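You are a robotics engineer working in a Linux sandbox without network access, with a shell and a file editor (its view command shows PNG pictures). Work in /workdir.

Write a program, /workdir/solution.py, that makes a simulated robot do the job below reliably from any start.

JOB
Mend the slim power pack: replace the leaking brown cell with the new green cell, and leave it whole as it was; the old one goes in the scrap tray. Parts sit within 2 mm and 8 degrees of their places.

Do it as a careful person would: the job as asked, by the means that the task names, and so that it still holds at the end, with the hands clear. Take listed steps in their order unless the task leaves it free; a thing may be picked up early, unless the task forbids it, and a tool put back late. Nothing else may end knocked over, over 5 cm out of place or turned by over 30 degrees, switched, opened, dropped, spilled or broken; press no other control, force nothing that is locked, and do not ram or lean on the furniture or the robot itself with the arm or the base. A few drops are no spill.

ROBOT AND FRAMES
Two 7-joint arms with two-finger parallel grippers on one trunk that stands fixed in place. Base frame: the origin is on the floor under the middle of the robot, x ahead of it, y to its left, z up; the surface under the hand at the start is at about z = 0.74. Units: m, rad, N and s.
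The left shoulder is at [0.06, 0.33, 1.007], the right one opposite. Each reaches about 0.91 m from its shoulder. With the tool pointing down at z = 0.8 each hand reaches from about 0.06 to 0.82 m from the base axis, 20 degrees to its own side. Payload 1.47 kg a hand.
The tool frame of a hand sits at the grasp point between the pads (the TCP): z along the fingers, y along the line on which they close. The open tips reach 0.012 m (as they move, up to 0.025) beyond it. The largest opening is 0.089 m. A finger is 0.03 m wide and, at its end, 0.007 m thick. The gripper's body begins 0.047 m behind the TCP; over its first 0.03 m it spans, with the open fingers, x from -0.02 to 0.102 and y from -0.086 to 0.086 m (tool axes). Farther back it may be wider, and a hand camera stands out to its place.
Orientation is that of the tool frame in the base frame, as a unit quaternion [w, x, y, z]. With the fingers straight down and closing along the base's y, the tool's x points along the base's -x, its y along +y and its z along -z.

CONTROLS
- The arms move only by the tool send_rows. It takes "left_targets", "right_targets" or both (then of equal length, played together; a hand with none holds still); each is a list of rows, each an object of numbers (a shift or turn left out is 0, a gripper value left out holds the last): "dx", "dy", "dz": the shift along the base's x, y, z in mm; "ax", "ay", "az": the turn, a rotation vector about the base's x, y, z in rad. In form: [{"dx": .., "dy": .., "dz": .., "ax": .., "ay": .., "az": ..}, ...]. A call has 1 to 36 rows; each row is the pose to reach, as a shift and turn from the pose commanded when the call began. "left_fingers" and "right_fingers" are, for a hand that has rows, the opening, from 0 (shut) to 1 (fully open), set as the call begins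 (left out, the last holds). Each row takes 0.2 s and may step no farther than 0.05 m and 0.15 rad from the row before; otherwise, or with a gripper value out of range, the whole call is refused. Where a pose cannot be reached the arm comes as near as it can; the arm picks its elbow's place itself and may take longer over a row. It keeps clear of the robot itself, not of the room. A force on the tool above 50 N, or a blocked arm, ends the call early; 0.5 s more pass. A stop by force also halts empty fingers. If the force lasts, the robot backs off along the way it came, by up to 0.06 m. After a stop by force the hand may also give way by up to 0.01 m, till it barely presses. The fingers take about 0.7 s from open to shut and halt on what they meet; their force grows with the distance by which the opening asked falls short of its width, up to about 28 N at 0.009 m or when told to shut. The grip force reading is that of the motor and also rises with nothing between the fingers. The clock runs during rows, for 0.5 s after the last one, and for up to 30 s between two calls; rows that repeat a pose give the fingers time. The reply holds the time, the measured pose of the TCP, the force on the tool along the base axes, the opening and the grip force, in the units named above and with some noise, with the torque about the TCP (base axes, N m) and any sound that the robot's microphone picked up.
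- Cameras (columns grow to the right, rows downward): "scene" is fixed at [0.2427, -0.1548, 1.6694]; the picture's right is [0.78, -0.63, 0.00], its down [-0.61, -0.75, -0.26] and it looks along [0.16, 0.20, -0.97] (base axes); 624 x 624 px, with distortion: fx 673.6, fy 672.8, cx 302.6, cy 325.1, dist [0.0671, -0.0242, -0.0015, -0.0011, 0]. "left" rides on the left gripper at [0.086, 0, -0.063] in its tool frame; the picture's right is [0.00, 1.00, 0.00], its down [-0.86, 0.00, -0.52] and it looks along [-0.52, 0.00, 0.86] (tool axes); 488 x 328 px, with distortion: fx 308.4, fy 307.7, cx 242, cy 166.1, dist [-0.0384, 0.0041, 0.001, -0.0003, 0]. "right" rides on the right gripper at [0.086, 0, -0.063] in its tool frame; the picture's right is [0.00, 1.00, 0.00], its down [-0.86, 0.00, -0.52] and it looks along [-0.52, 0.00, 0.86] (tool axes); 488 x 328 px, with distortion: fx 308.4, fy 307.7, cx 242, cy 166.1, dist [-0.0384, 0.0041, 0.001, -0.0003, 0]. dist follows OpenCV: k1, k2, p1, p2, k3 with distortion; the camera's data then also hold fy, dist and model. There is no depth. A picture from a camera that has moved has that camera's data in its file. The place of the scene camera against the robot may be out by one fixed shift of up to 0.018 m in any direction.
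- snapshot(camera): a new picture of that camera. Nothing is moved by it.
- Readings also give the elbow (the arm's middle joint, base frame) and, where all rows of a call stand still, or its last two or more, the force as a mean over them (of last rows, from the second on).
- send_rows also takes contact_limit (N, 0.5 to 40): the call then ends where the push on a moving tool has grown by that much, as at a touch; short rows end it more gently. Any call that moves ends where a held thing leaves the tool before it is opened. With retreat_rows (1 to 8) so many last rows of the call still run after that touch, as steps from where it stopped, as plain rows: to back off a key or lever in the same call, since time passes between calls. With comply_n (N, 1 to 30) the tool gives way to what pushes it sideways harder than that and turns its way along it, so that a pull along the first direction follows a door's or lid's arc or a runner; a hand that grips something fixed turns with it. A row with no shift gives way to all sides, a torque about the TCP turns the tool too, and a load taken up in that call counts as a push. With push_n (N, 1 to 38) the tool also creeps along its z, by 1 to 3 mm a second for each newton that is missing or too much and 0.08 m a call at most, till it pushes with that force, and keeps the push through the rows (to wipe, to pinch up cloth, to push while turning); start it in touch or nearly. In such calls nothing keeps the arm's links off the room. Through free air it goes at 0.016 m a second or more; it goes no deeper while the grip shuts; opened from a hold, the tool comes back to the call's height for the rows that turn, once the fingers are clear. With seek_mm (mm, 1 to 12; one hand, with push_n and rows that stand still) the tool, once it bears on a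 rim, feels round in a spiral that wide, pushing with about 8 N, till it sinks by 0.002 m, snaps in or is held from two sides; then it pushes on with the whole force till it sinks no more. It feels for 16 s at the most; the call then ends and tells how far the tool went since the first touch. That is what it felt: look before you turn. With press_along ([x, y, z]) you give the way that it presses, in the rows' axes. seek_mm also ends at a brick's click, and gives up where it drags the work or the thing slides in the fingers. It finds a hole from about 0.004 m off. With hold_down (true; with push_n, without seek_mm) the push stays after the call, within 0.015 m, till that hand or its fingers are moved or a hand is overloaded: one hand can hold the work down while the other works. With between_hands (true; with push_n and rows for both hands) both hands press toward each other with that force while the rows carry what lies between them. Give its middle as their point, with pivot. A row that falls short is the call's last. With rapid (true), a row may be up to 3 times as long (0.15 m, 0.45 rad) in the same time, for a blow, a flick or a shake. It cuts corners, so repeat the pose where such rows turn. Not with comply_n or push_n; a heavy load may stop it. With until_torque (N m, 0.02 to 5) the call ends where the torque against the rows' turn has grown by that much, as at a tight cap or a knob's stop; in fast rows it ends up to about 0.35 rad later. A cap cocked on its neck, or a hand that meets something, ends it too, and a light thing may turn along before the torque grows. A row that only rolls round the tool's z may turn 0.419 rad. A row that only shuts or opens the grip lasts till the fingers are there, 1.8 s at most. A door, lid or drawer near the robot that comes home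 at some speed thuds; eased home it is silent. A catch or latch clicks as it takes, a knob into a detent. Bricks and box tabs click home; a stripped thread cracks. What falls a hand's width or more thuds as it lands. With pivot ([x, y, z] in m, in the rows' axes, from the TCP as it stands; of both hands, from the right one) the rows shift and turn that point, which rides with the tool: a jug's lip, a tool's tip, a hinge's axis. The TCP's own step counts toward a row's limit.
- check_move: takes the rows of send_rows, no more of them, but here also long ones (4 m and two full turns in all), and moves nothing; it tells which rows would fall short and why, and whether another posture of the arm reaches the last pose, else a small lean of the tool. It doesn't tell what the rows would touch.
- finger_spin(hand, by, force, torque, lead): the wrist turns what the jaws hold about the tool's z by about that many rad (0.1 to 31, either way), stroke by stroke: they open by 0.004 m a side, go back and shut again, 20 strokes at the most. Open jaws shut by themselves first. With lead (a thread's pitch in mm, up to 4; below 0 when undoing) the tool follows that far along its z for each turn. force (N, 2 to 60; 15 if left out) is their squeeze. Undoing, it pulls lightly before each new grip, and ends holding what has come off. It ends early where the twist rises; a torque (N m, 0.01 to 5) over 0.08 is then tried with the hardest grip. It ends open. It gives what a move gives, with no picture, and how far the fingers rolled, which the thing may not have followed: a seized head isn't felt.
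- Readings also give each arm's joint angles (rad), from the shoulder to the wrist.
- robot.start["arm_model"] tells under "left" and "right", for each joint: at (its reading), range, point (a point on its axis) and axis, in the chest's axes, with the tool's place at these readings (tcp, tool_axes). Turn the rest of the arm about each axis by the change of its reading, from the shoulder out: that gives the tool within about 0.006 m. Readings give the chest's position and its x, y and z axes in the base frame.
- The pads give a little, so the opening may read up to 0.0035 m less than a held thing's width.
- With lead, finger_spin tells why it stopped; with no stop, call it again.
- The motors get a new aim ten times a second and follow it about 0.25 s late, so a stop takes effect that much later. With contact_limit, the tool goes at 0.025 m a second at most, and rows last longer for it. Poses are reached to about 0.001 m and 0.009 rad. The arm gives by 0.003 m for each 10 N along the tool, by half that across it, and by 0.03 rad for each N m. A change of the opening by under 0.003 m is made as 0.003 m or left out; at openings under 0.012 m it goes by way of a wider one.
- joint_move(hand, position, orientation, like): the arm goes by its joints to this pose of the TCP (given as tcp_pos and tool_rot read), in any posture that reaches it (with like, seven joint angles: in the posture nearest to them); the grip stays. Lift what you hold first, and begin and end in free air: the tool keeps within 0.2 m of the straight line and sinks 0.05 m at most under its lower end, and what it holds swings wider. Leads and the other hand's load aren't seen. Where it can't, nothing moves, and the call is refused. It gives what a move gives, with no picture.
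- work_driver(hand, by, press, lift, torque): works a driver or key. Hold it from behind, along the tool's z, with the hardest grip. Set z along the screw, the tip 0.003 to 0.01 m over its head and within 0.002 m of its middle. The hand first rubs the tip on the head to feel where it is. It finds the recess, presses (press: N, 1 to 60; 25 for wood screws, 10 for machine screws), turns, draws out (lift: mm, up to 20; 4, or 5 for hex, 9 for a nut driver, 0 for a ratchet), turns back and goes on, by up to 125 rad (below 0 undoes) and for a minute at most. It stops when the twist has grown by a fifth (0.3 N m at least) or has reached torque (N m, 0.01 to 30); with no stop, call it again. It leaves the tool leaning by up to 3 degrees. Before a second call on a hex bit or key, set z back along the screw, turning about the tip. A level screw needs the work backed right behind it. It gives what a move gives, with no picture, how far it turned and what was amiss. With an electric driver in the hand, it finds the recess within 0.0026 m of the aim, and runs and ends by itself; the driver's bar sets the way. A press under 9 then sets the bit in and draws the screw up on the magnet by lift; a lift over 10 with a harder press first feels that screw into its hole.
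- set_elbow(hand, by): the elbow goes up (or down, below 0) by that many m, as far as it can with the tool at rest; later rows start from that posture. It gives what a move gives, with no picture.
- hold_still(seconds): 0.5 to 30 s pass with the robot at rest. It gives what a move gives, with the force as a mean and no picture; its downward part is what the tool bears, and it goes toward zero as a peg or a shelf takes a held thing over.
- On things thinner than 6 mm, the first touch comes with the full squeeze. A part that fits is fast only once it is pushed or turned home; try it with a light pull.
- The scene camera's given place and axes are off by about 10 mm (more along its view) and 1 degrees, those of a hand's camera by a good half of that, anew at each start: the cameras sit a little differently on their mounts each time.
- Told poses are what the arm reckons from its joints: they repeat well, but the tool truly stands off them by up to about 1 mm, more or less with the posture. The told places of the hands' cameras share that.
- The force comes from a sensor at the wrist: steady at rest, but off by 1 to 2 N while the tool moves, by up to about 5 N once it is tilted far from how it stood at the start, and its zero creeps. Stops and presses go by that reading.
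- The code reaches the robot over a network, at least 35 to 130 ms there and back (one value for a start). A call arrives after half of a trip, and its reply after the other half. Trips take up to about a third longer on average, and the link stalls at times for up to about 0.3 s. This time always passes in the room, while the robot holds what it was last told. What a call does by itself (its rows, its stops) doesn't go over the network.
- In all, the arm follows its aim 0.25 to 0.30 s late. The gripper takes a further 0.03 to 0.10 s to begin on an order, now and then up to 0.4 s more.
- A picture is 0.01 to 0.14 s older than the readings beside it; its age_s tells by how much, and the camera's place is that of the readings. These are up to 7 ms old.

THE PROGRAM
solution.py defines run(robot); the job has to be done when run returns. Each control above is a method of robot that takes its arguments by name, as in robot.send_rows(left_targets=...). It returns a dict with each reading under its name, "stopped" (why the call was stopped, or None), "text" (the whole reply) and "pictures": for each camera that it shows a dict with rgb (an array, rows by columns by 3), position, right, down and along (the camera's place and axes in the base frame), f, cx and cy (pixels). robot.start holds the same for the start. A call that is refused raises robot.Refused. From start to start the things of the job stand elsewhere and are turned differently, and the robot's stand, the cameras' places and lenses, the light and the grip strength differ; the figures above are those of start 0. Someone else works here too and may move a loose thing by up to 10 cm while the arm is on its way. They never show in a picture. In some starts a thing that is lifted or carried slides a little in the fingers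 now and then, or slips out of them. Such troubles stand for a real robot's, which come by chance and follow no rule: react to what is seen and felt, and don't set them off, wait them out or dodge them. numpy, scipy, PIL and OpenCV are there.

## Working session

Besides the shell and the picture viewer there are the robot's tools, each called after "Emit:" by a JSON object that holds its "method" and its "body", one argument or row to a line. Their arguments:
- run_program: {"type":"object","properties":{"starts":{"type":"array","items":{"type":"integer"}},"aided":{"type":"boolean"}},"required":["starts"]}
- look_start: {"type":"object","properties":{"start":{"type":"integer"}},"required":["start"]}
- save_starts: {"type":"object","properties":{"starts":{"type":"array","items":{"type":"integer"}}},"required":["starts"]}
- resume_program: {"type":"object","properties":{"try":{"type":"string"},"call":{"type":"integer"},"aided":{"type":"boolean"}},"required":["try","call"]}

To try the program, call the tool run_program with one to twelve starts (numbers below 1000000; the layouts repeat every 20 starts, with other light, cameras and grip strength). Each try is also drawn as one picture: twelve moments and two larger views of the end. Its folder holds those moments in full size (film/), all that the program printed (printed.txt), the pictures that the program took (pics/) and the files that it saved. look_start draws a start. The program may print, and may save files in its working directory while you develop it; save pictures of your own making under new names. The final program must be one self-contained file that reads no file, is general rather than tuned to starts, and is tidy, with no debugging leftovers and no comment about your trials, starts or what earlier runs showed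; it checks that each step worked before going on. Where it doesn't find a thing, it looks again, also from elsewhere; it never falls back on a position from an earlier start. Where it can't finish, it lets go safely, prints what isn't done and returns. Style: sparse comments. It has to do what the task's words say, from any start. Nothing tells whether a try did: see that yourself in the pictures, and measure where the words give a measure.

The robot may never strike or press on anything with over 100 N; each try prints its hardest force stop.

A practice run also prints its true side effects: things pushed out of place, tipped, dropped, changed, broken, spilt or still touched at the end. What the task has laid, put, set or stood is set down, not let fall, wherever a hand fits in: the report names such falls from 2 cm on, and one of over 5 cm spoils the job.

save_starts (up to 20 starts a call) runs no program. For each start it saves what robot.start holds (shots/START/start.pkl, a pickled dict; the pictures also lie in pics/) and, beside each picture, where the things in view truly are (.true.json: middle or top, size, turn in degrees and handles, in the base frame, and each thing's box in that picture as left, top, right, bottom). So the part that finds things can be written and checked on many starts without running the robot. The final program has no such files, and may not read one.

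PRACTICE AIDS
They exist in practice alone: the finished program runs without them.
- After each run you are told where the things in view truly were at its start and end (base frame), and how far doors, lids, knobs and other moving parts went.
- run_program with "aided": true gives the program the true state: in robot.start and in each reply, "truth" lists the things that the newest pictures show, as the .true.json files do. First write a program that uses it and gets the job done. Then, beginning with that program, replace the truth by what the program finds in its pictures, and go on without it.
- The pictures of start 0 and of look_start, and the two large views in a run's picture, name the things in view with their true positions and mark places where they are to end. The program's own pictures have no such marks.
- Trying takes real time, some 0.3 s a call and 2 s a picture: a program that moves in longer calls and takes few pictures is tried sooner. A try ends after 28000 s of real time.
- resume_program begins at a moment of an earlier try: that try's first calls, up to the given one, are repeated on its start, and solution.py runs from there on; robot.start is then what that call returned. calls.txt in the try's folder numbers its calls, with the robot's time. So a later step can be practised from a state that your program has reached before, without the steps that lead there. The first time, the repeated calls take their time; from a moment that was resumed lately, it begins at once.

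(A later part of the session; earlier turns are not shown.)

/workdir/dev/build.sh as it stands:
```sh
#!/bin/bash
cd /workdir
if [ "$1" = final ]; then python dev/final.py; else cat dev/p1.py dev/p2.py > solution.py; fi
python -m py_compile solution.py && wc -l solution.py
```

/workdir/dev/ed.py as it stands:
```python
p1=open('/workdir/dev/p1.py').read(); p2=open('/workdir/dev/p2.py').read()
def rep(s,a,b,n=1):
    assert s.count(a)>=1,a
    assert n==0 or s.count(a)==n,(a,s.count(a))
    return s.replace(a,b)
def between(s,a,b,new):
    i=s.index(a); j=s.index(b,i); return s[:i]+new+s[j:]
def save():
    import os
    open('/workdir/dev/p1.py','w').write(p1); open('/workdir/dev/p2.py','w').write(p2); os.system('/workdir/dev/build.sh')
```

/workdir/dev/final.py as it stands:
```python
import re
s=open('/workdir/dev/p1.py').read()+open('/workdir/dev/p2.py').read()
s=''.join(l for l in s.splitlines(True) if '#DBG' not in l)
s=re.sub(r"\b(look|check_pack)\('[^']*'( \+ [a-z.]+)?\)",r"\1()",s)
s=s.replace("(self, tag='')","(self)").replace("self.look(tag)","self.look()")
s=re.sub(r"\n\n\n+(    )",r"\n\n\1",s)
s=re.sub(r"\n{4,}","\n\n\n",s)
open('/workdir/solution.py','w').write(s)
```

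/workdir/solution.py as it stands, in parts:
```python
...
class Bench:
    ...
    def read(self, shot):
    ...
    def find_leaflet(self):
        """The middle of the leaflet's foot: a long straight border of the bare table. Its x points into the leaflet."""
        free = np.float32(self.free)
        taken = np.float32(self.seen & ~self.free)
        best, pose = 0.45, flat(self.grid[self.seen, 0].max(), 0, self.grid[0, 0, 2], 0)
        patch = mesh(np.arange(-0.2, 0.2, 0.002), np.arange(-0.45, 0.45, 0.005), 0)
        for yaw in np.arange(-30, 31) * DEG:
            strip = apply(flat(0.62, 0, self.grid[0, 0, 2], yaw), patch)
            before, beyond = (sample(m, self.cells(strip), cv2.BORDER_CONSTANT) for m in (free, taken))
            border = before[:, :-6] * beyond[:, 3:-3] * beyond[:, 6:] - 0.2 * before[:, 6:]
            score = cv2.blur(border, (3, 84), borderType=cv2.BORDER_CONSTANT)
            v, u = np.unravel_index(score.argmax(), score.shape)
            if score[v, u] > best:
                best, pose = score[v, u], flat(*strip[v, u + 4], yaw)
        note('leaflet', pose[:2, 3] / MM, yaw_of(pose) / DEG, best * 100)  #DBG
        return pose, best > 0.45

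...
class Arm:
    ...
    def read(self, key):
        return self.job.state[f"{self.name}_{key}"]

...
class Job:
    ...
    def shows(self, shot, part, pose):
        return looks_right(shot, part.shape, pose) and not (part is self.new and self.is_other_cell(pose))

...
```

Emit:
{"method": "run_program", "body": {
  "starts": [400,401,402,403,404,405,406,407,408,409,410,419]
}}

```text
start 400: the program ran to its end; ended at 309 s after 236 calls; force stops 0; side effects: none; picture: runs/049_start400/film.png
truly, at the start (base frame, m): slim power pack middle [0.481, -0.161, 0.753], turned -98.0 degrees; green cell middle [0.392, 0.181, 0.748], turned 97.0 degrees; cell cover middle [0.483, -0.144, 0.757], turned -98.0 degrees; w scrap top [0.368, -0.013, 0.744], turned 3.0 degrees; cell rest middle [0.475, 0.15, 0.75], turned -90.0 degrees; scrap tray middle [0.368, -0.013, 0.755], turned 3.0 degrees; leaflet middle [0.725, 0.043, 0.873], turned -82.0 degrees; ink refill middle [0.455, -0.6, 0.797], turned -90.0 degrees
truly, at the end (base frame, m): slim power pack middle [0.484, -0.165, 0.753], turned -98.0 degrees; cell cover middle [0.486, -0.147, 0.757], turned -98.0 degrees; leaking brown cell middle [0.368, -0.011, 0.752], turned -177.0 degrees; w scrap top [0.368, -0.013, 0.744], turned 3.0 degrees; scrap tray middle [0.368, -0.013, 0.755], turned 3.0 degrees; leaflet middle [0.725, 0.043, 0.873], turned -82.0 degrees; ink refill middle [0.455, -0.6, 0.797], turned -90.0 degrees; cell rest middle [0.475, 0.15, 0.75], turned -90.0 degrees; refill board middle [0.455, -0.63, 0.757], turned -90.0 degrees
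The pack is mended and the old cell is in the scrap tray.

start 401: the program ran to its end; ended at 310 s after 234 calls; force stops 0; side effects: none; picture: runs/049_start401/film.png
truly, at the start (base frame, m): slim power pack middle [0.523, -0.052, 0.753], turned -70.0 degrees; green cell middle [0.454, 0.053, 0.748], turned 158.0 degrees; cell cover middle [0.517, -0.036, 0.757], turned -70.0 degrees; w scrap top [0.475, -0.24, 0.744], turned -90.0 degrees; scrap tray middle [0.475, -0.24, 0.755], turned -90.0 degrees; cell rest middle [0.475, 0.2, 0.75], turned -90.0 degrees; leaflet middle [0.733, -0.064, 0.873], turned -102.0 degrees; brass thumb nut middle [0.535, 0.468, 0.755], turned 90.0 degrees; refill board middle [0.455, -0.58, 0.757], turned -90.0 degrees; nut board middle [0.535, 0.495, 0.747], turned -90.0 degrees
truly, at the end (base frame, m): slim power pack middle [0.531, -0.056, 0.753], turned -70.0 degrees; cell cover middle [0.525, -0.04, 0.757], turned -70.0 degrees; leaking brown cell middle [0.474, -0.24, 0.752], turned -91.0 degrees; w scrap top [0.475, -0.24, 0.744], turned -90.0 degrees; leaflet middle [0.733, -0.064, 0.873], turned -102.0 degrees; scrap tray middle [0.475, -0.24, 0.755], turned -90.0 degrees; cell rest middle [0.475, 0.2, 0.75], turned -90.0 degrees; refill board middle [0.455, -0.58, 0.757], turned -90.0 degrees
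The pack is mended and the old cell is in the scrap tray.

start 402: the program ran to its end; ended at 342 s after 283 calls; force stops 0; side effects: none; picture: runs/049_start402/film.png
truly, at the start (base frame, m): slim power pack middle [0.552, -0.049, 0.753], turned -56.0 degrees; green cell middle [0.556, -0.163, 0.748], turned 97.0 degrees; cell cover middle [0.542, -0.034, 0.757], turned -56.0 degrees; w scrap top [0.575, -0.29, 0.744], turned -90.0 degrees; cell rest middle [0.575, 0.15, 0.75], turned -90.0 degrees; scrap tray middle [0.575, -0.29, 0.755], turned -90.0 degrees; black charging insert middle [0.525, 0.405, 0.756], turned -107.0 degrees; leaflet middle [0.788, -0.079, 0.873], turned -99.0 degrees
truly, at the end (base frame, m): slim power pack middle [0.557, -0.053, 0.753], turned -57.0 degrees; cell cover middle [0.548, -0.038, 0.757], turned -57.0 degrees; leaking brown cell middle [0.572, -0.29, 0.752], turned -90.0 degrees; w scrap top [0.575, -0.29, 0.744], turned -90.0 degrees; cell rest middle [0.575, 0.15, 0.75], turned -90.0 degrees; leaflet middle [0.788, -0.079, 0.873], turned -99.0 degrees; scrap tray middle [0.575, -0.29, 0.755], turned -90.0 degrees
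The pack is mended and the old cell is in the scrap tray.

start 403: the program ran to its end; ended at 307 s after 237 calls; force stops 0; side effects: none; picture: runs/049_start403/film.png
truly, at the start (base frame, m): slim power pack middle [0.568, 0.02, 0.753], turned -96.0 degrees; green cell middle [0.485, 0.066, 0.748], turned -95.0 degrees; cell cover middle [0.569, 0.038, 0.757], turned -96.0 degrees; w scrap top [0.419, -0.104, 0.744], turned -38.0 degrees; cell rest middle [0.475, 0.2, 0.75], turned -90.0 degrees; scrap tray middle [0.419, -0.104, 0.755], turned -38.0 degrees; black charging insert middle [0.425, 0.455, 0.756], turned -107.0 degrees; brass thumb nut middle [0.535, 0.468, 0.755], turned 90.0 degrees; leaflet middle [0.757, 0.015, 0.873], turned -84.0 degrees; nut board middle [0.535, 0.495, 0.747], turned -90.0 degrees
truly, at the end (base frame, m): slim power pack middle [0.572, 0.018, 0.753], turned -96.0 degrees; cell cover middle [0.574, 0.035, 0.757], turned -96.0 degrees; leaking brown cell middle [0.42, -0.103, 0.752], turned -38.0 degrees; w scrap top [0.419, -0.104, 0.744], turned -38.0 degrees; leaflet middle [0.757, 0.015, 0.873], turned -84.0 degrees; cell rest middle [0.475, 0.2, 0.75], turned -90.0 degrees; scrap tray middle [0.419, -0.104, 0.755], turned -38.0 degrees
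The pack is mended and the old cell is in the scrap tray.

start 404: the program ran to its end; ended at 321 s after 242 calls; force stops 0; side effects: none; picture: runs/049_start404/film.png
truly, at the start (base frame, m): slim power pack middle [0.538, 0.036, 0.753], turned -112.0 degrees; green cell middle [0.441, 0.011, 0.748], turned 174.0 degrees; cell cover middle [0.545, 0.052, 0.757], turned -112.0 degrees; w scrap top [0.525, -0.19, 0.744], turned -90.0 degrees; cell rest middle [0.525, 0.25, 0.75], turned -90.0 degrees; leaflet middle [0.753, 0.149, 0.873], turned -84.0 degrees; scrap tray middle [0.525, -0.19, 0.755], turned -90.0 degrees; ink refill middle [0.505, -0.5, 0.797], turned -90.0 degrees; nut board middle [0.585, 0.545, 0.747], turned -90.0 degrees
truly, at the end (base frame, m): slim power pack middle [0.541, 0.033, 0.753], turned -112.0 degrees; cell cover middle [0.548, 0.049, 0.757], turned -112.0 degrees; leaking brown cell middle [0.522, -0.189, 0.752], turned -90.0 degrees; w scrap top [0.525, -0.19, 0.744], turned -90.0 degrees; leaflet middle [0.753, 0.149, 0.873], turned -84.0 degrees; cell rest middle [0.525, 0.25, 0.75], turned -90.0 degrees; scrap tray middle [0.525, -0.19, 0.755], turned -90.0 degrees
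The pack is mended and the old cell is in the scrap tray.

start 405: the program ran to its end; ended at 316 s after 236 calls; force stops 0; side effects: none; picture: runs/049_start405/film.png
truly, at the start (base frame, m): slim power pack middle [0.594, -0.083, 0.753], turned -62.0 degrees; green cell middle [0.478, 0.274, 0.748], turned 180.0 degrees; cell cover middle [0.586, -0.068, 0.757], turned -62.0 degrees; w scrap top [0.461, 0.065, 0.744], turned -25.0 degrees; scrap tray middle [0.461, 0.065, 0.755], turned -25.0 degrees; cell rest middle [0.525, 0.2, 0.75], turned -90.0 degrees; black charging insert middle [0.475, 0.455, 0.756], turned -107.0 degrees; brass thumb nut middle [0.585, 0.468, 0.755], turned 90.0 degrees
truly, at the end (base frame, m): slim power pack middle [0.6, -0.087, 0.753], turned -61.0 degrees; cell cover middle [0.591, -0.072, 0.757], turned -61.0 degrees; leaking brown cell middle [0.459, 0.063, 0.752], turned -26.0 degrees; w scrap top [0.461, 0.065, 0.744], turned -25.0 degrees; leaflet middle [0.804, -0.048, 0.873], turned -84.0 degrees; scrap tray middle [0.461, 0.065, 0.755], turned -25.0 degrees; cell rest middle [0.525, 0.2, 0.75], turned -90.0 degrees; ink refill middle [0.505, -0.55, 0.797], turned -90.0 degrees; refill board middle [0.505, -0.58, 0.757], turned -90.0 degrees
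The pack is mended and the old cell is in the scrap tray.

start 406: the program ran to its end; ended at 351 s after 245 calls; force stops 0; side effects: none; picture: runs/049_start406/film.png
truly, at the start (base frame, m): slim power pack middle [0.382, -0.013, 0.753], turned -128.0 degrees; green cell middle [0.357, 0.236, 0.748], turned 161.0 degrees; cell cover middle [0.393, 0.001, 0.757], turned -128.0 degrees; w scrap top [0.425, -0.19, 0.744], turned -90.0 degrees; scrap tray middle [0.425, -0.19, 0.755], turned -90.0 degrees; cell rest middle [0.425, 0.25, 0.75], turned -90.0 degrees; leaflet middle [0.683, 0.015, 0.873], turned -103.0 degrees; black charging insert middle [0.375, 0.505, 0.756], turned -107.0 degrees; brass thumb nut middle [0.485, 0.518, 0.755], turned 90.0 degrees
truly, at the end (base frame, m): slim power pack middle [0.383, -0.018, 0.753], turned -128.0 degrees; cell cover middle [0.394, -0.004, 0.757], turned -128.0 degrees; leaking brown cell middle [0.423, -0.189, 0.752], turned -91.0 degrees; w scrap top [0.425, -0.19, 0.744], turned -90.0 degrees; scrap tray middle [0.425, -0.19, 0.755], turned -90.0 degrees; leaflet middle [0.683, 0.015, 0.873], turned -103.0 degrees; cell rest middle [0.425, 0.25, 0.75], turned -90.0 degrees
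The pack is mended and the old cell is in the scrap tray.

start 407: the program ran to its end; ended at 318 s after 240 calls; force stops 0; side effects: none; picture: runs/049_start407/film.png
truly, at the start (base frame, m): slim power pack middle [0.51, 0.17, 0.753], turned -97.0 degrees; green cell middle [0.482, 0.308, 0.748], turned -102.0 degrees; cell cover middle [0.513, 0.187, 0.757], turned -97.0 degrees; w scrap top [0.361, 0.011, 0.744], turned -63.0 degrees; scrap tray middle [0.361, 0.011, 0.755], turned -63.0 degrees; leaflet middle [0.689, -0.009, 0.873], turned -86.0 degrees; brass thumb nut middle [0.485, 0.568, 0.755], turned 90.0 degrees; black charging insert middle [0.375, 0.555, 0.756], turned -107.0 degrees; nut board middle [0.485, 0.595, 0.747], turned -90.0 degrees; cell rest middle [0.425, 0.3, 0.75], turned -90.0 degrees; brass thumb nut middle [0.485, 0.622, 0.755], turned 90.0 degrees; red mains insert middle [0.375, 0.64, 0.756], turned -102.0 degrees
truly, at the end (base frame, m): slim power pack middle [0.514, 0.167, 0.753], turned -98.0 degrees; cell cover middle [0.516, 0.184, 0.757], turned -98.0 degrees; leaking brown cell middle [0.364, 0.012, 0.752], turned -64.0 degrees; w scrap top [0.361, 0.011, 0.744], turned -63.0 degrees; cell rest middle [0.425, 0.3, 0.75], turned -90.0 degrees; leaflet middle [0.689, -0.009, 0.873], turned -86.0 degrees; scrap tray middle [0.361, 0.011, 0.755], turned -63.0 degrees; ink refill middle [0.405, -0.45, 0.797], turned -90.0 degrees; refill board middle [0.405, -0.48, 0.757], turned -90.0 degrees; brass thumb nut middle [0.485, 0.568, 0.755], turned 90.0 degrees; black charging insert middle [0.375, 0.555, 0.756], turned -107.0 degrees; nut board middle [0.485, 0.595, 0.747], turned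 -90.0 degrees
The pack is mended and the old cell is in the scrap tray.

start 408: the program ran to its end; ended at 354 s after 264 calls; force stops 0; side effects: none; picture: runs/049_start408/film.png
truly, at the start (base frame, m): slim power pack middle [0.328, 0.067, 0.753], turned -69.0 degrees; green cell middle [0.392, 0.204, 0.754], turned -88.0 degrees; cell cover middle [0.322, 0.083, 0.757], turned -69.0 degrees; w scrap top [0.425, -0.19, 0.744], turned -90.0 degrees; cell rest middle [0.379, 0.266, 0.75], turned -71.0 degrees; scrap tray middle [0.425, -0.19, 0.755], turned -90.0 degrees; leaflet middle [0.627, 0.136, 0.873], turned -78.0 degrees; black charging insert middle [0.375, 0.505, 0.756], turned -107.0 degrees; brass thumb nut middle [0.485, 0.518, 0.755], turned 90.0 degrees; nut board middle [0.485, 0.545, 0.747], turned -90.0 degrees; brass thumb nut middle [0.485, 0.572, 0.755], turned 90.0 degrees; red mains insert middle [0.375, 0.59, 0.756], turned -102.0 degrees
truly, at the end (base frame, m): slim power pack middle [0.328, 0.067, 0.753], turned -70.0 degrees; cell cover middle [0.322, 0.083, 0.757], turned -69.0 degrees; leaking brown cell middle [0.422, -0.19, 0.752], turned -90.0 degrees; w scrap top [0.425, -0.19, 0.744], turned -90.0 degrees; scrap tray middle [0.425, -0.19, 0.755], turned -90.0 degrees; cell rest middle [0.379, 0.266, 0.75], turned -72.0 degrees; ink refill middle [0.405, -0.5, 0.797], turned -90.0 degrees; leaflet middle [0.627, 0.136, 0.873], turned -78.0 degrees; refill spring middle [0.405, -0.56, 0.754], turned -90.0 degrees; refill board middle [0.405, -0.53, 0.757], turned -90.0 degrees; ballpoint barrel middle [0.425, -0.7, 0.793], turned -90.0 degrees
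The pack is mended and the old cell is in the scrap tray.

start 409: the program ran to its end; ended at 317 s after 239 calls; force stops 0; side effects: none; picture: runs/049_start409/film.png
truly, at the start (base frame, m): slim power pack middle [0.443, -0.051, 0.753], turned -65.0 degrees; green cell middle [0.621, 0.073, 0.748], turned -53.0 degrees; cell cover middle [0.435, -0.036, 0.757], turned -65.0 degrees; w scrap top [0.525, -0.19, 0.744], turned -90.0 degrees; scrap tray middle [0.525, -0.19, 0.755], turned -90.0 degrees; cell rest middle [0.525, 0.25, 0.75], turned -90.0 degrees; ink refill middle [0.505, -0.5, 0.797], turned -90.0 degrees
truly, at the end (base frame, m): slim power pack middle [0.448, -0.057, 0.753], turned -65.0 degrees; cell cover middle [0.441, -0.041, 0.757], turned -65.0 degrees; leaking brown cell middle [0.528, -0.19, 0.752], turned -91.0 degrees; w scrap top [0.525, -0.19, 0.744], turned -90.0 degrees; scrap tray middle [0.525, -0.19, 0.755], turned -90.0 degrees; cell rest middle [0.525, 0.25, 0.75], turned -90.0 degrees; ink refill middle [0.505, -0.5, 0.797], turned -90.0 degrees; refill spring middle [0.505, -0.56, 0.754], turned -90.0 degrees; leaflet middle [0.808, -0.05, 0.873], turned -85.0 degrees; refill board middle [0.505, -0.53, 0.757], turned -90.0 degrees
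The pack is mended and the old cell is in the scrap tray.

start 410: the program ran to its end; ended at 306 s after 239 calls; force stops 0; side effects: none; picture: runs/049_start410/film.png
truly, at the start (base frame, m): slim power pack middle [0.534, -0.025, 0.753], turned -137.0 degrees; green cell middle [0.399, 0.036, 0.748], turned -50.0 degrees; cell cover middle [0.546, -0.013, 0.757], turned -137.0 degrees; w scrap top [0.376, 0.135, 0.744], turned -92.0 degrees; scrap tray middle [0.376, 0.135, 0.755], turned -92.0 degrees; cell rest middle [0.475, 0.3, 0.75], turned -90.0 degrees; leaflet middle [0.736, 0.069, 0.873], turned -89.0 degrees; ink refill middle [0.455, -0.45, 0.797], turned -90.0 degrees; refill board middle [0.455, -0.48, 0.757], turned -90.0 degrees
truly, at the end (base frame, m): slim power pack middle [0.538, -0.029, 0.753], turned -136.0 degrees; cell cover middle [0.55, -0.017, 0.757], turned -136.0 degrees; leaking brown cell middle [0.378, 0.135, 0.752], turned -93.0 degrees; w scrap top [0.376, 0.135, 0.744], turned -92.0 degrees; leaflet middle [0.736, 0.069, 0.873], turned -89.0 degrees; scrap tray middle [0.376, 0.135, 0.755], turned -92.0 degrees; ink refill middle [0.455, -0.45, 0.797], turned -90.0 degrees; refill board middle [0.455, -0.48, 0.757], turned -90.0 degrees; cell rest middle [0.475, 0.3, 0.75], turned -90.0 degrees
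The pack is mended and the old cell is in the scrap tray.

start 419: the program ran to its end; ended at 359 s after 269 calls; force stops 0; side effects: none; picture: runs/049_start419/film.png
truly, at the start (base frame, m): slim power pack middle [0.631, 0.079, 0.753], turned -66.0 degrees; green cell middle [0.399, 0.281, 0.748], turned 176.0 degrees; cell cover middle [0.624, 0.095, 0.757], turned -66.0 degrees; w scrap top [0.611, -0.082, 0.744], turned -160.0 degrees; cell rest middle [0.409, 0.2, 0.75], turned -123.0 degrees; scrap tray middle [0.611, -0.082, 0.755], turned -160.0 degrees; black charging insert middle [0.475, 0.455, 0.756], turned -107.0 degrees; brass thumb nut middle [0.585, 0.468, 0.755], turned 90.0 degrees; nut board middle [0.585, 0.495, 0.747], turned -90.0 degrees; red mains insert middle [0.475, 0.54, 0.756], turned -102.0 degrees; brass thumb nut middle [0.585, 0.522, 0.755], turned 90.0 degrees; leaflet middle [0.82, -0.08, 0.873], turned -92.0 degrees
truly, at the end (base frame, m): slim power pack middle [0.631, 0.079, 0.753], turned -66.0 degrees; cell cover middle [0.624, 0.095, 0.757], turned -66.0 degrees; leaking brown cell middle [0.61, -0.08, 0.752], turned -130.0 degrees; w scrap top [0.611, -0.082, 0.744], turned -160.0 degrees; scrap tray middle [0.611, -0.082, 0.755], turned -160.0 degrees; leaflet middle [0.82, -0.08, 0.873], turned -92.0 degrees; cell rest middle [0.409, 0.2, 0.75], turned -123.0 degrees; ink refill middle [0.505, -0.55, 0.797], turned -90.0 degrees; refill board middle [0.505, -0.58, 0.757], turned -90.0 degrees; ballpoint barrel middle [0.525, -0.75, 0.793], turned -90.0 degrees
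The pack is mended and the old cell is in the scrap tray.
```

```bash
cd /workdir; grep -H -E '^(TROUBLE|drag|slide|unwound)' runs/049*/log.txt | cut -c10-110; grep -H '^leaflet' runs/049*/log.txt | awk '{printf "%s ", $NF}'; echo; cat dev/margins.py | head -40
```

```text
start408/log.txt:slide [7.1 18.7 0.0 0.0 0.0 -28.9] 0.4
start408/log.txt:slide [0.2 -22.5 0.0 0.0 0.0 29.5] 80.6
start419/log.txt:slide [-8.1 -18.5 0.0 0.0 0.0 -28.6] 0.0
start419/log.txt:slide [-3.4 14.9 0.0 0.0 0.0 27.8] 106.2
80.1 81.1 83.9 81.5 86.5 78.8 84.9 83.4 72.6 74.6 84.4 76.9 
exec(open('/workdir/dev/lib.py').read())
import re,collections
S=collections.defaultdict(list)
for pat in sys.argv[1:]:
  for r in sorted(glob.glob(f'runs/{pat}*')):
    n=r.split('start')[1];step=''
    for l in open(r+'/log.txt'):
        t=l.strip();w=t.split()
        if t.startswith('=='): step=next((k for k in('cover','clamp','new','old') if k in t),'')+('>' if 'back' in t else '')
        def add(k,v): S[k].append((float(v),n))
        if t.startswith('calib') and w[-1]!='0': add('calib miss<120',w[-3])
        elif t.startswith('touch'): add('touch '+step,w[1])
        elif t.startswith('set down'): add('setdown '+step,w[-1])
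        elif t.startswith('short'): add('short '+step,w[1])
        elif t.startswith('holder gap'): add('holder gap',w[2])
        elif t.startswith('brown'): add('brown>300',w[1])
        elif t.startswith('pinpoint'): add('pinpoint>55 '+w[1],re.search(r'share (\S+)',t)[1])
        elif t.startswith('fit '): add('fit>45 '+w[1],re.search(r'share (\S+)',t)[1])
        elif t.startswith('tray'): add('tray>60',re.search(r'\] (\S+)',t)[1])
        elif t.startswith('green'): g=sorted(map(float,re.findall(r'-?[\d.]+',t)));add('green hi>15',g[1]);add('green ratio<.4',g[0]/g[1])
        elif t.startswith('pressed'): add('press snap '+step,'snap' in t)
        elif t.startswith('held') : add('held z '+w[1],re.search(r'\[(.*?)\]',t)[1].split()[2])
        elif t.startswith('leaflet'): add('leaflet>15',w[-1])
        elif 'thud' in t or 'TROUBLE' in t: print(n,t[:60])
    D=load(r.split('/')[1])
    for name,key in(('clamp','cell clamp'),('cover','cell cover'),('cell','green cell')):
        for d in D[::-1]:
            T={t['name'] for t in d['truth'] or []}
            if key in T and 'slim power pack' in T and not d['held']:
                P=tru(d,'pack')
                for t in d['truth']:
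                    if t['name']==key:
                        o=inv(P)@flat(*t['centre'],t['yaw']*DEG)
                        add('TRUE x '+name,o[0,3]/MM);add('TRUE |y| '+name,abs(o[1,3])/MM);add('TRUE z '+name,t['centre'][2]/MM-740);add('TRUE yaw '+name,abs(yaw_of(o))/DEG)
                break
for k in sorted(S): v=sorted(S[k]);print(f'{k:22s} n={len(v):3d} min {v[0][0]:.1f} ({v[0][1]}) med {v[len(v)//2][0]:.1f} max {v[-1][0]:.1f} ({v[-1][1]})')
```

Emit:
{"method": "run_program", "body": {
  "starts": [411,412,413,414,415,416,417,418,428,439,426,422]
}}

```text
start 411: the program ran to its end; ended at 301 s after 235 calls; force stops 0; side effects: none; picture: runs/050_start411/film.png
truly, at the start (base frame, m): slim power pack middle [0.393, -0.096, 0.753], turned -82.0 degrees; green cell middle [0.332, 0.031, 0.748], turned -84.0 degrees; cell cover middle [0.391, -0.079, 0.757], turned -82.0 degrees; w scrap top [0.529, 0.182, 0.744], turned -74.0 degrees; scrap tray middle [0.529, 0.182, 0.755], turned -74.0 degrees; ink refill middle [0.405, -0.45, 0.797], turned -90.0 degrees; leaflet middle [0.703, 0.145, 0.873], turned -91.0 degrees; cell rest middle [0.425, 0.3, 0.75], turned -90.0 degrees; refill board middle [0.405, -0.48, 0.757], turned -90.0 degrees; refill spring middle [0.405, -0.51, 0.754], turned -90.0 degrees
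truly, at the end (base frame, m): slim power pack middle [0.398, -0.099, 0.753], turned -83.0 degrees; cell cover middle [0.396, -0.082, 0.757], turned -83.0 degrees; leaking brown cell middle [0.527, 0.182, 0.752], turned -75.0 degrees; w scrap top [0.529, 0.182, 0.744], turned -74.0 degrees; ink refill middle [0.405, -0.45, 0.797], turned -90.0 degrees; scrap tray middle [0.529, 0.182, 0.755], turned -74.0 degrees; refill board middle [0.405, -0.48, 0.757], turned -90.0 degrees; leaflet middle [0.703, 0.145, 0.873], turned -91.0 degrees; cell rest middle [0.425, 0.3, 0.75], turned -90.0 degrees
The pack is mended and the old cell is in the scrap tray.

start 412: the program ran to its end; ended at 352 s after 261 calls; force stops 0; side effects: none; picture: runs/050_start412/film.png
truly, at the start (base frame, m): slim power pack middle [0.349, 0.157, 0.753], turned -34.0 degrees; green cell middle [0.44, 0.025, 0.748], turned -109.0 degrees; cell cover middle [0.335, 0.166, 0.757], turned -34.0 degrees; w scrap top [0.452, -0.086, 0.744], turned 151.0 degrees; scrap tray middle [0.452, -0.086, 0.755], turned 151.0 degrees; brass thumb nut middle [0.535, 0.418, 0.755], turned 90.0 degrees; black charging insert middle [0.425, 0.405, 0.756], turned -107.0 degrees; brass thumb nut middle [0.535, 0.472, 0.755], turned 90.0 degrees; nut board middle [0.535, 0.445, 0.747], turned -90.0 degrees; leaflet middle [0.727, -0.028, 0.873], turned -100.0 degrees; red mains insert middle [0.425, 0.49, 0.756], turned -102.0 degrees; cell rest middle [0.475, 0.15, 0.75], turned -90.0 degrees
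truly, at the end (base frame, m): slim power pack middle [0.349, 0.157, 0.753], turned -34.0 degrees; cell cover middle [0.335, 0.166, 0.757], turned -34.0 degrees; leaking brown cell middle [0.45, -0.089, 0.752], turned -29.0 degrees; w scrap top [0.452, -0.086, 0.744], turned 151.0 degrees; cell rest middle [0.475, 0.15, 0.75], turned -90.0 degrees; scrap tray middle [0.452, -0.086, 0.755], turned 151.0 degrees; black charging insert middle [0.425, 0.405, 0.756], turned -107.0 degrees; brass thumb nut middle [0.535, 0.418, 0.755], turned 90.0 degrees; refill board middle [0.455, -0.63, 0.757], turned -90.0 degrees; leaflet middle [0.727, -0.028, 0.873], turned -100.0 degrees; nut board middle [0.535, 0.445, 0.747], turned -90.0 degrees; red mains insert middle [0.425, 0.49, 0.756], turned -102.0 degrees; brass thumb nut middle [0.535, 0.472, 0.755], turned 90.0 degrees
The pack is mended and the old cell is in the scrap tray.

start 413: the program ran to its end; ended at 331 s after 237 calls; force stops 0; side effects: none; picture: runs/050_start413/film.png
truly, at the start (base frame, m): slim power pack middle [0.467, -0.014, 0.753], turned -134.0 degrees; green cell middle [0.523, 0.261, 0.748], turned 150.0 degrees; cell cover middle [0.48, -0.001, 0.757], turned -134.0 degrees; w scrap top [0.439, -0.157, 0.744], turned -168.0 degrees; cell rest middle [0.464, 0.118, 0.75], turned -78.0 degrees; scrap tray middle [0.439, -0.157, 0.755], turned -168.0 degrees; brass thumb nut middle [0.485, 0.418, 0.755], turned 90.0 degrees; black charging insert middle [0.375, 0.405, 0.756], turned -107.0 degrees; nut board middle [0.485, 0.445, 0.747], turned -90.0 degrees; brass thumb nut middle [0.485, 0.472, 0.755], turned 90.0 degrees; leaflet middle [0.7, -0.062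, 0.873], turned -93.0 degrees
truly, at the end (base frame, m): slim power pack middle [0.469, -0.017, 0.753], turned -135.0 degrees; cell cover middle [0.481, -0.005, 0.757], turned -135.0 degrees; leaking brown cell middle [0.44, -0.159, 0.752], turned -168.0 degrees; w scrap top [0.439, -0.157, 0.744], turned -168.0 degrees; cell rest middle [0.464, 0.118, 0.75], turned -78.0 degrees; scrap tray middle [0.439, -0.157, 0.755], turned -168.0 degrees; leaflet middle [0.7, -0.062, 0.873], turned -93.0 degrees; brass thumb nut middle [0.485, 0.418, 0.755], turned 90.0 degrees; black charging insert middle [0.375, 0.405, 0.756], turned -107.0 degrees
The pack is mended and the old cell is in the scrap tray.

start 414: the program ran to its end; ended at 341 s after 243 calls; force stops 0; side effects: none; picture: runs/050_start414/film.png
truly, at the start (base frame, m): slim power pack middle [0.427, -0.109, 0.753], turned -100.0 degrees; green cell middle [0.359, 0.095, 0.748], turned 123.0 degrees; cell cover middle [0.43, -0.092, 0.757], turned -100.0 degrees; w scrap top [0.425, -0.29, 0.744], turned -90.0 degrees; leaflet middle [0.627, -0.012, 0.873], turned -89.0 degrees; cell rest middle [0.425, 0.15, 0.75], turned -90.0 degrees; scrap tray middle [0.425, -0.29, 0.755], turned -90.0 degrees; black charging insert middle [0.375, 0.405, 0.756], turned -107.0 degrees; brass thumb nut middle [0.485, 0.418, 0.755], turned 90.0 degrees
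truly, at the end (base frame, m): slim power pack middle [0.429, -0.113, 0.753], turned -100.0 degrees; cell cover middle [0.432, -0.096, 0.757], turned -100.0 degrees; leaking brown cell middle [0.422, -0.29, 0.752], turned -90.0 degrees; w scrap top [0.425, -0.29, 0.744], turned -90.0 degrees; leaflet middle [0.627, -0.012, 0.873], turned -89.0 degrees; scrap tray middle [0.425, -0.29, 0.755], turned -90.0 degrees; cell rest middle [0.425, 0.15, 0.75], turned -90.0 degrees
The pack is mended and the old cell is in the scrap tray.

start 415: the program ran to its end; ended at 306 s after 235 calls; force stops 0; side effects: none; picture: runs/050_start415/film.png
truly, at the start (base frame, m): slim power pack middle [0.549, 0.057, 0.753], turned -140.0 degrees; green cell middle [0.493, 0.342, 0.748], turned -23.0 degrees; cell cover middle [0.562, 0.068, 0.757], turned -140.0 degrees; w scrap top [0.525, -0.19, 0.744], turned -90.0 degrees; cell rest middle [0.525, 0.25, 0.75], turned -90.0 degrees; black charging insert middle [0.475, 0.505, 0.756], turned -107.0 degrees; brass thumb nut middle [0.585, 0.518, 0.755], turned 90.0 degrees; scrap tray middle [0.525, -0.19, 0.755], turned -90.0 degrees; nut board middle [0.585, 0.545, 0.747], turned -90.0 degrees; red mains insert middle [0.475, 0.59, 0.756], turned -102.0 degrees; brass thumb nut middle [0.585, 0.572, 0.755], turned 90.0 degrees; leaflet middle [0.749, 0.053, 0.873], turned -87.0 degrees
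truly, at the end (base frame, m): slim power pack middle [0.552, 0.053, 0.753], turned -140.0 degrees; cell cover middle [0.565, 0.064, 0.757], turned -140.0 degrees; leaking brown cell middle [0.522, -0.19, 0.752], turned -90.0 degrees; w scrap top [0.525, -0.19, 0.744], turned -90.0 degrees; leaflet middle [0.749, 0.053, 0.873], turned -87.0 degrees; cell rest middle [0.525, 0.25, 0.75], turned -90.0 degrees; scrap tray middle [0.525, -0.19, 0.755], turned -90.0 degrees
The pack is mended and the old cell is in the scrap tray.

start 416: the program ran to its end; ended at 311 s after 236 calls; force stops 0; side effects: none; picture: runs/050_start416/film.png
truly, at the start (base frame, m): slim power pack middle [0.468, -0.108, 0.753], turned -117.0 degrees; green cell middle [0.459, 0.058, 0.748], turned -53.0 degrees; cell cover middle [0.476, -0.092, 0.757], turned -117.0 degrees; w scrap top [0.425, -0.29, 0.744], turned -90.0 degrees; scrap tray middle [0.425, -0.29, 0.755], turned -90.0 degrees; cell rest middle [0.425, 0.15, 0.75], turned -90.0 degrees; leaflet middle [0.653, -0.083, 0.873], turned -96.0 degrees; refill board middle [0.405, -0.63, 0.757], turned -90.0 degrees
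truly, at the end (base frame, m): slim power pack middle [0.471, -0.113, 0.753], turned -118.0 degrees; cell cover middle [0.479, -0.098, 0.757], turned -118.0 degrees; leaking brown cell middle [0.422, -0.289, 0.752], turned -90.0 degrees; w scrap top [0.425, -0.29, 0.744], turned -90.0 degrees; leaflet middle [0.653, -0.083, 0.873], turned -96.0 degrees; scrap tray middle [0.425, -0.29, 0.755], turned -90.0 degrees; cell rest middle [0.425, 0.15, 0.75], turned -90.0 degrees
The pack is mended and the old cell is in the scrap tray.

start 417: the program ran to its end; ended at 303 s after 238 calls; force stops 0; side effects: none; picture: runs/050_start417/film.png
truly, at the start (base frame, m): slim power pack middle [0.405, -0.042, 0.753], turned -44.0 degrees; green cell middle [0.559, 0.232, 0.748], turned -80.0 degrees; cell cover middle [0.392, -0.03, 0.757], turned -44.0 degrees; w scrap top [0.475, -0.24, 0.744], turned -90.0 degrees; scrap tray middle [0.475, -0.24, 0.755], turned -90.0 degrees; cell rest middle [0.475, 0.2, 0.75], turned -90.0 degrees; leaflet middle [0.64, -0.076, 0.873], turned -91.0 degrees
truly, at the end (base frame, m): slim power pack middle [0.407, -0.043, 0.753], turned -45.0 degrees; cell cover middle [0.395, -0.031, 0.757], turned -45.0 degrees; leaking brown cell middle [0.473, -0.24, 0.752], turned -91.0 degrees; w scrap top [0.475, -0.24, 0.744], turned -90.0 degrees; leaflet middle [0.64, -0.076, 0.873], turned -91.0 degrees; scrap tray middle [0.475, -0.24, 0.755], turned -90.0 degrees; cell rest middle [0.475, 0.2, 0.75], turned -90.0 degrees
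The pack is mended and the old cell is in the scrap tray.

start 418: the program ran to its end; ended at 351 s after 269 calls; force stops 0; side effects: none; picture: runs/050_start418/film.png
truly, at the start (base frame, m): slim power pack middle [0.404, 0.108, 0.753], turned -68.0 degrees; green cell middle [0.246, 0.162, 0.748], turned -61.0 degrees; cell cover middle [0.397, 0.124, 0.757], turned -68.0 degrees; w scrap top [0.476, -0.036, 0.744], turned 89.0 degrees; scrap tray middle [0.476, -0.036, 0.755], turned 89.0 degrees; leaflet middle [0.714, -0.053, 0.873], turned -90.0 degrees; brass thumb nut middle [0.485, 0.518, 0.755], turned 90.0 degrees; black charging insert middle [0.375, 0.505, 0.756], turned -107.0 degrees; brass thumb nut middle [0.485, 0.572, 0.755], turned 90.0 degrees; nut board middle [0.485, 0.545, 0.747], turned -90.0 degrees; red mains insert middle [0.375, 0.59, 0.756], turned -102.0 degrees; cell rest middle [0.292, 0.161, 0.75], turned -85.0 degrees
truly, at the end (base frame, m): slim power pack middle [0.407, 0.105, 0.753], turned -69.0 degrees; cell cover middle [0.401, 0.121, 0.757], turned -69.0 degrees; leaking brown cell middle [0.473, -0.035, 0.752], turned -91.0 degrees; w scrap top [0.476, -0.036, 0.744], turned 89.0 degrees; cell rest middle [0.292, 0.161, 0.75], turned -85.0 degrees; scrap tray middle [0.476, -0.036, 0.755], turned 89.0 degrees; leaflet middle [0.714, -0.053, 0.873], turned -90.0 degrees; black charging insert middle [0.375, 0.505, 0.756], turned -107.0 degrees; brass thumb nut middle [0.485, 0.518, 0.755], turned 90.0 degrees
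The pack is mended and the old cell is in the scrap tray.

start 428: the program ran to its end; ended at 327 s after 260 calls; force stops 0; side effects: none; picture: runs/050_start428/film.png
truly, at the start (base frame, m): slim power pack middle [0.328, 0.067, 0.753], turned -69.0 degrees; green cell middle [0.392, 0.204, 0.754], turned -88.0 degrees; cell cover middle [0.322, 0.083, 0.757], turned -69.0 degrees; w scrap top [0.425, -0.19, 0.744], turned -90.0 degrees; scrap tray middle [0.425, -0.19, 0.755], turned -90.0 degrees; leaflet middle [0.627, 0.137, 0.873], turned -78.0 degrees; cell rest middle [0.379, 0.266, 0.75], turned -71.0 degrees; black charging insert middle [0.375, 0.505, 0.756], turned -107.0 degrees; brass thumb nut middle [0.485, 0.518, 0.755], turned 90.0 degrees
truly, at the end (base frame, m): slim power pack middle [0.328, 0.067, 0.753], turned -69.0 degrees; cell cover middle [0.322, 0.083, 0.757], turned -69.0 degrees; leaking brown cell middle [0.42, -0.192, 0.752], turned -96.0 degrees; w scrap top [0.425, -0.19, 0.744], turned -90.0 degrees; scrap tray middle [0.425, -0.19, 0.755], turned -90.0 degrees; cell rest middle [0.379, 0.267, 0.75], turned -71.0 degrees; leaflet middle [0.627, 0.137, 0.873], turned -78.0 degrees; refill board middle [0.405, -0.53, 0.757], turned -90.0 degrees
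the old cell slipped out of the fingers  165.9
The pack is mended and the old cell is in the scrap tray.

start 439: the program ran to its end; ended at 343 s after 274 calls; force stops 0; side effects: none; picture: runs/050_start439/film.png
truly, at the start (base frame, m): slim power pack middle [0.631, 0.079, 0.753], turned -66.0 degrees; green cell middle [0.399, 0.281, 0.748], turned 176.0 degrees; cell cover middle [0.624, 0.095, 0.757], turned -66.0 degrees; w scrap top [0.611, -0.082, 0.744], turned -160.0 degrees; black charging insert middle [0.475, 0.455, 0.756], turned -107.0 degrees; scrap tray middle [0.611, -0.082, 0.755], turned -160.0 degrees; brass thumb nut middle [0.585, 0.468, 0.755], turned 90.0 degrees; cell rest middle [0.409, 0.2, 0.75], turned -123.0 degrees; red mains insert middle [0.475, 0.54, 0.756], turned -102.0 degrees; nut board middle [0.585, 0.495, 0.747], turned -90.0 degrees; brass thumb nut middle [0.585, 0.522, 0.755], turned 90.0 degrees; leaflet middle [0.82, -0.08, 0.873], turned -92.0 degrees
truly, at the end (base frame, m): slim power pack middle [0.631, 0.079, 0.753], turned -66.0 degrees; cell cover middle [0.624, 0.095, 0.757], turned -66.0 degrees; leaking brown cell middle [0.61, -0.081, 0.752], turned -131.0 degrees; w scrap top [0.611, -0.082, 0.744], turned -160.0 degrees; scrap tray middle [0.611, -0.082, 0.755], turned -160.0 degrees; leaflet middle [0.82, -0.08, 0.873], turned -92.0 degrees; cell rest middle [0.409, 0.2, 0.75], turned -123.0 degrees; ink refill middle [0.505, -0.55, 0.797], turned -90.0 degrees; refill board middle [0.505, -0.58, 0.757], turned -90.0 degrees
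The pack is mended and the old cell is in the scrap tray.

start 426: the program ran to its end; ended at 321 s after 239 calls; force stops 0; side effects: none; picture: runs/050_start426/film.png
truly, at the start (base frame, m): slim power pack middle [0.382, -0.013, 0.753], turned -128.0 degrees; green cell middle [0.357, 0.236, 0.748], turned 161.0 degrees; cell cover middle [0.393, 0.001, 0.757], turned -128.0 degrees; w scrap top [0.425, -0.19, 0.744], turned -90.0 degrees; scrap tray middle [0.425, -0.19, 0.755], turned -90.0 degrees; cell rest middle [0.425, 0.25, 0.75], turned -90.0 degrees; leaflet middle [0.683, 0.015, 0.873], turned -103.0 degrees; black charging insert middle [0.375, 0.505, 0.756], turned -107.0 degrees; brass thumb nut middle [0.485, 0.518, 0.755], turned 90.0 degrees
truly, at the end (base frame, m): slim power pack middle [0.382, -0.015, 0.753], turned -129.0 degrees; cell cover middle [0.392, -0.001, 0.757], turned -129.0 degrees; leaking brown cell middle [0.422, -0.19, 0.752], turned -88.0 degrees; w scrap top [0.425, -0.19, 0.744], turned -90.0 degrees; scrap tray middle [0.425, -0.19, 0.755], turned -90.0 degrees; leaflet middle [0.683, 0.015, 0.873], turned -103.0 degrees; cell rest middle [0.425, 0.25, 0.75], turned -90.0 degrees
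The pack is mended and the old cell is in the scrap tray.

start 422: the program ran to its end; ended at 346 s after 289 calls; force stops 0; side effects: none; picture: runs/050_start422/film.png
truly, at the start (base frame, m): slim power pack middle [0.552, -0.049, 0.753], turned -56.0 degrees; green cell middle [0.556, -0.163, 0.748], turned 97.0 degrees; cell cover middle [0.542, -0.034, 0.757], turned -56.0 degrees; w scrap top [0.575, -0.29, 0.744], turned -90.0 degrees; cell rest middle [0.575, 0.15, 0.75], turned -90.0 degrees; scrap tray middle [0.575, -0.29, 0.755], turned -90.0 degrees; black charging insert middle [0.525, 0.405, 0.756], turned -107.0 degrees; brass thumb nut middle [0.635, 0.418, 0.755], turned 90.0 degrees; leaflet middle [0.788, -0.079, 0.873], turned -99.0 degrees
truly, at the end (base frame, m): slim power pack middle [0.559, -0.054, 0.753], turned -57.0 degrees; cell cover middle [0.55, -0.04, 0.757], turned -57.0 degrees; leaking brown cell middle [0.572, -0.29, 0.752], turned -90.0 degrees; w scrap top [0.575, -0.29, 0.744], turned -90.0 degrees; cell rest middle [0.575, 0.15, 0.75], turned -90.0 degrees; leaflet middle [0.788, -0.079, 0.873], turned -99.0 degrees; scrap tray middle [0.575, -0.29, 0.755], turned -90.0 degrees; ink refill middle [0.555, -0.6, 0.797], turned -90.0 degrees; refill board middle [0.555, -0.63, 0.757], turned -90.0 degrees; refill spring middle [0.555, -0.66, 0.754], turned -90.0 degrees
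The pack is mended and the old cell is in the scrap tray.
```

```bash
cd /workdir; sed -n '/== put the old cell/,/== fit the new/p' runs/050_start428/log.txt | cut -c1-150; python3 dev/margins.py 049 050 | cut -c1-100; grep -H -E '^(TROUBLE|drag|slide|unwound)' runs/050*/log.txt | cut -c10-100
```

```text
== put the old cell in the scrap tray
#20 over old cell t 138.9 gap 27.9 q357 [-1.6 -0.4 -1.0]
  pack [-0.2 -0.1 -0.1] 6 
  fit old cell [0.4 -0.0 -0.3 -0.0 -0.0 0.2] share 87.7 True 
 stop left touch's [-0.5 0.3 1.7]
short 4.3
grip old cell 15.9 [0.4 -1.2 0.1] 27.8
   heard: pop
#21 lifted t 150.8 gap 15.9 q357 [-1.6 -0.4 -1.0]
  held old cell [0.4 0.2 -0.0 -0.0 -0.1 0.1] 51.1 
detour 5 [0, 0, 0, 0, 0]
#22 tray t 163.3 gap 15.6 q357 [-2.1 -1.0 -0.1]
  held old cell [0.7 0.6 0.0 0.0 0.0 0.6] 18.8 
  tray [1.3 -0.6 0.1] 100.0 
 stop left the held thing left the tool; the commanded pose is now the measured one [0.0 -0.2 -0.2]
TROUBLE the old cell slipped out of the fingers []
awkward 0.4
#23 in tray t 169.0 gap 88.8 q357 [-2.0 -1.0 -0.2]
  tray [-0.2 -0.0 -0.1] 100.0 
  brown 648
== fit the new cell
428 TROUBLE the old cell slipped out of the fingers []
brown>300              n= 24 min 468.0 (413) med 645.0 max 820.0 (411)
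calib miss<120         n= 24 min 30.0 (407) med 41.7 max 72.3 (414)
fit>45 clamp           n= 24 min 100.0 (400) med 100.0 max 100.0 (439)
fit>45 cover           n= 24 min 86.2 (428) med 97.5 max 100.0 (422)
fit>45 old             n= 24 min 65.1 (412) med 85.8 max 98.1 (406)
green hi>15            n= 24 min 49.1 (403) med 54.1 max 64.4 (422)
green ratio<.4         n= 24 min -0.1 (419) med -0.1 max -0.1 (422)
held z clamp           n=120 min -5.0 (404) med -1.1 max 1.1 (403)
held z cover           n=120 min -5.5 (411) med -0.7 max 0.3 (400)
held z new             n= 78 min -0.5 (402) med 0.0 max 0.1 (426)
held z old             n= 48 min -0.2 (409) med -0.0 max 0.1 (419)
holder gap             n= 24 min 53.8 (417) med 54.0 max 54.1 (410)
leaflet>15             n= 24 min 68.1 (417) med 78.8 max 86.5 (404)
pinpoint>55 clamp      n= 48 min 98.6 (404) med 100.0 max 100.0 (439)
pinpoint>55 cover      n= 72 min 82.3 (406) med 98.2 max 100.0 (428)
pinpoint>55 new        n= 75 min 89.0 (413) med 97.4 max 100.0 (422)
press snap cover>      n= 24 min 1.0 (400) med 1.0 max 1.0 (439)
press snap new         n= 24 min 1.0 (400) med 1.0 max 1.0 (439)
setdown clamp          n= 24 min -1.9 (428) med -1.3 max -0.1 (404)
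setdown clamp>         n= 24 min -1.6 (408) med -0.6 max 1.0 (415)
setdown cover          n= 24 min -1.7 (412) med -0.8 max 4.9 (428)
setdown cover>         n= 24 min -0.3 (416) med 0.6 max 2.8 (400)
setdown new            n= 27 min -1.0 (422) med 5.1 max 6.4 (414)
setdown old            n= 23 min -0.6 (439) med -0.2 max 1.8 (426)
short clamp            n= 24 min -0.7 (408) med 0.0 max 0.5 (418)
short clamp>           n= 24 min -0.4 (402) med 0.0 max 0.7 (428)
short cover            n= 24 min -0.4 (403) med 0.1 max 0.5 (411)
short cover>           n= 24 min -0.9 (410) med -0.0 max 0.6 (409)
short new              n= 27 min -0.5 (422) med 0.1 max 4.9 (418)
short old              n= 24 min 3.2 (412) med 4.2 max 5.0 (439)
touch cover>           n= 24 min -0.1 (416) med 0.9 max 1.7 (417)
touch new              n= 24 min 3.0 (412) med 3.9 max 4.7 (422)
tray>60                n= 48 min 70.8 (402) med 100.0 max 100.0 (439)
start412/log.txt:slide [49.9 -38.4 0.0 0.0 0.0 -42.9] 39.5
start412/log.txt:slide [-61.8 -8.3 0.0 0.0 0.0 43.3] 139.2
start428/log.txt:slide [7.3 18.8 0.0 0.0 0.0 -28.7] 0.3
start428/log.txt:TROUBLE the old cell slipped out of the fingers []
start428/log.txt:slide [1.6 -24.4 0.0 0.0 0.0 29.7] 80.6
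start439/log.txt:slide [18.6 -8.3 0.0 0.0 0.0 -28.6] 0.0
start439/log.txt:slide [-23.2 -8.5 0.0 0.0 0.0 29.6] 106.8
```

```bash
cd /workdir; cat > /tmp/e.py <<'E'
exec(open('/workdir/dev/ed.py').read())
p1=rep(p1,'''"""The middle of the leaflet's foot: a long straight border of the bare table. Its x points into the leaflet."""''',
'''"""The middle of the leaflet's foot, a long straight border of the bare table, with x into the leaflet;
        and whether it shows. If not, it is taken to begin where the pictures end."""''')
save()
E
python3 /tmp/e.py; dev/build.sh final; cp solution.py dev/final_v3.py; diff dev/final_v2.py solution.py; grep -n -E 'DBG|note\(|pickle|open\(|truth' solution.py; awk 'length>120' solution.py | wc -l; python3 -m pyflakes solution.py 2>&1 | head
```

```text
1482 solution.py
1432 solution.py
3c3
< from itertools import chain
---
> from itertools import chain, islice
456c456
<         self.leaflet = self.find_leaflet()
---
>         self.leaflet, self.leaflet_seen = self.find_leaflet()
472c472,473
<         """The middle of the leaflet's foot: a long straight border of the bare table. Its x points into the leaflet."""
---
>         """The middle of the leaflet's foot, a long straight border of the bare table, with x into the leaflet;
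>         and whether it shows. If not, it is taken to begin where the pictures end."""
475c476
<         best, pose = 0.15, flat(0.75, 0, self.grid[0, 0, 2], 0)
---
>         best, pose = 0.45, flat(self.grid[self.seen, 0].max(), 0, self.grid[0, 0, 2], 0)
485c486
<         return pose
---
>         return pose, best > 0.45
731c732
<     def survey(self):
---
>     def survey(self, x=0.46, ys=(0.34, 0.17, 0, -0.17)):
733,734c734,736
<         for y in (0.34, 0.17, 0, -0.17):
<             if any(self.hand.reach(flat(x, y, TABLE + 0.23, -90 * DEG) @ slant(OPEN), gap=OPEN) for x in (0.46, 0.40)):
---
>         for y in ys:
>             views = (flat(x - back, y, TABLE + 0.23, -90 * DEG) @ slant(OPEN) for back in (0, 0.06))
>             if any(self.hand.reach(view, gap=OPEN) for view in views):
737a740,742
>     def survey_farther(self):
>         return self.survey(0.53, (-0.11, 0.06, 0.23))
> 
751a757
>             yield from self.survey_farther()
880,881c886,887
<                 if part.misses % 2 == 0 and self.lies_flat(part):
<                     self.drag_clear(part)
---
>                 by_leaflet = (inv(self.bench.leaflet) @ part.pose)[0, 3] > -0.09
>                 if (by_leaflet or part.misses % 2 == 0) and not self.on_pack(part) and self.drag_clear(part):
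1003a1010,1024
>     def drag(self, part, goal):
>         """Draw a part along the table with the shut fingers on its top; tells whether the hand could get there."""
>         start = part.lying(part.pose, self.table)
>         for yaw in np.radians([0, 180, 90, -90, 45, -45]):
>             tip = flat(0, 0, part.height if part.is_cell else 0, yaw) @ leaning(0) @ shift(z=-tip_reach(0))
>             if self.hand.reach(raised(start @ tip, 0.025), start @ tip, goal @ tip, gap=0):
>                 if self.hand.lower(raised(start @ tip, -0.006), 0.012, 2) > MM:
>                     self.hand.go(at_height(goal @ tip, self.hand.aim[2, 3]), step=4 * MM, push_n=3)
>                     self.hand.aim, part.pose = self.hand.pose, goal
>                 self.hand.go(raised(self.hand.aim, 0.008), step=2 * MM, rest=0)
>                 if part.pose is not goal:
>                     self.find(part)
>                 return True
>         return False
> 
1005,1006c1026,1027
<         """Draw a part to where it is easy to take, with the shut fingers on its top; a cell goes along its axis."""
<         start, steps = level(part.pose), np.arange(-0.12, 0.121, 0.01)
---
>         """Draw a part to where it is easy to take; a cell goes along its axis."""
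>         start, steps = part.lying(part.pose, self.table), np.arange(-0.12, 0.121, 0.01)
1011c1032
<             return norm(move) + 3 * min(self.hand.strain(T) + self.crowding([T], OPEN) for T in grips)
---
>             return norm(move) + 3 * min(self.hand.strain(T) + self.crowding([raised(T, -0.02)], OPEN) for T in grips)
1013,1024c1034,1036
<         for move in sorted(moves[norm(moves, axis=1) > 0.025], key=cost)[:60]:
<             goal = start @ shift(*move)
<             if not self.is_bare(goal, part.half + [0.008, 0.022], part):
<                 continue
<             for yaw in np.radians([0, 180, 90, -90, 45, -45]):
<                 tip = flat(0, 0, part.height if part.is_cell else 0, yaw) @ leaning(0) @ shift(z=-tip_reach(0))
<                 if self.hand.reach(raised(start @ tip, 0.025), start @ tip, goal @ tip, gap=0):
<                     if self.hand.lower(raised(start @ tip, -0.006), 0.012, 2) > MM:
<                         self.hand.go(at_height(goal @ tip, self.hand.aim[2, 3]), step=4 * MM, push_n=3)
<                         self.hand.aim, part.pose = self.hand.pose, goal
<                     self.hand.go(raised(self.hand.aim, 0.008), step=2 * MM, rest=0)
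<                     return
---
>         goals = (start @ shift(*move) for move in sorted(moves[norm(moves, axis=1) > 0.025], key=cost))
>         bare = (goal for goal in goals if self.is_bare(goal, part.half + [0.008, 0.022], part))
>         return any(self.drag(part, goal) for goal in islice(bare, 4))
1231a1244,1246
>         if not self.bench.leaflet_seen:
>             shots = shots + self.survey_farther()
>             self.bench = Bench(shots, self.table)
0
python3.13: No module named pyflakes
```

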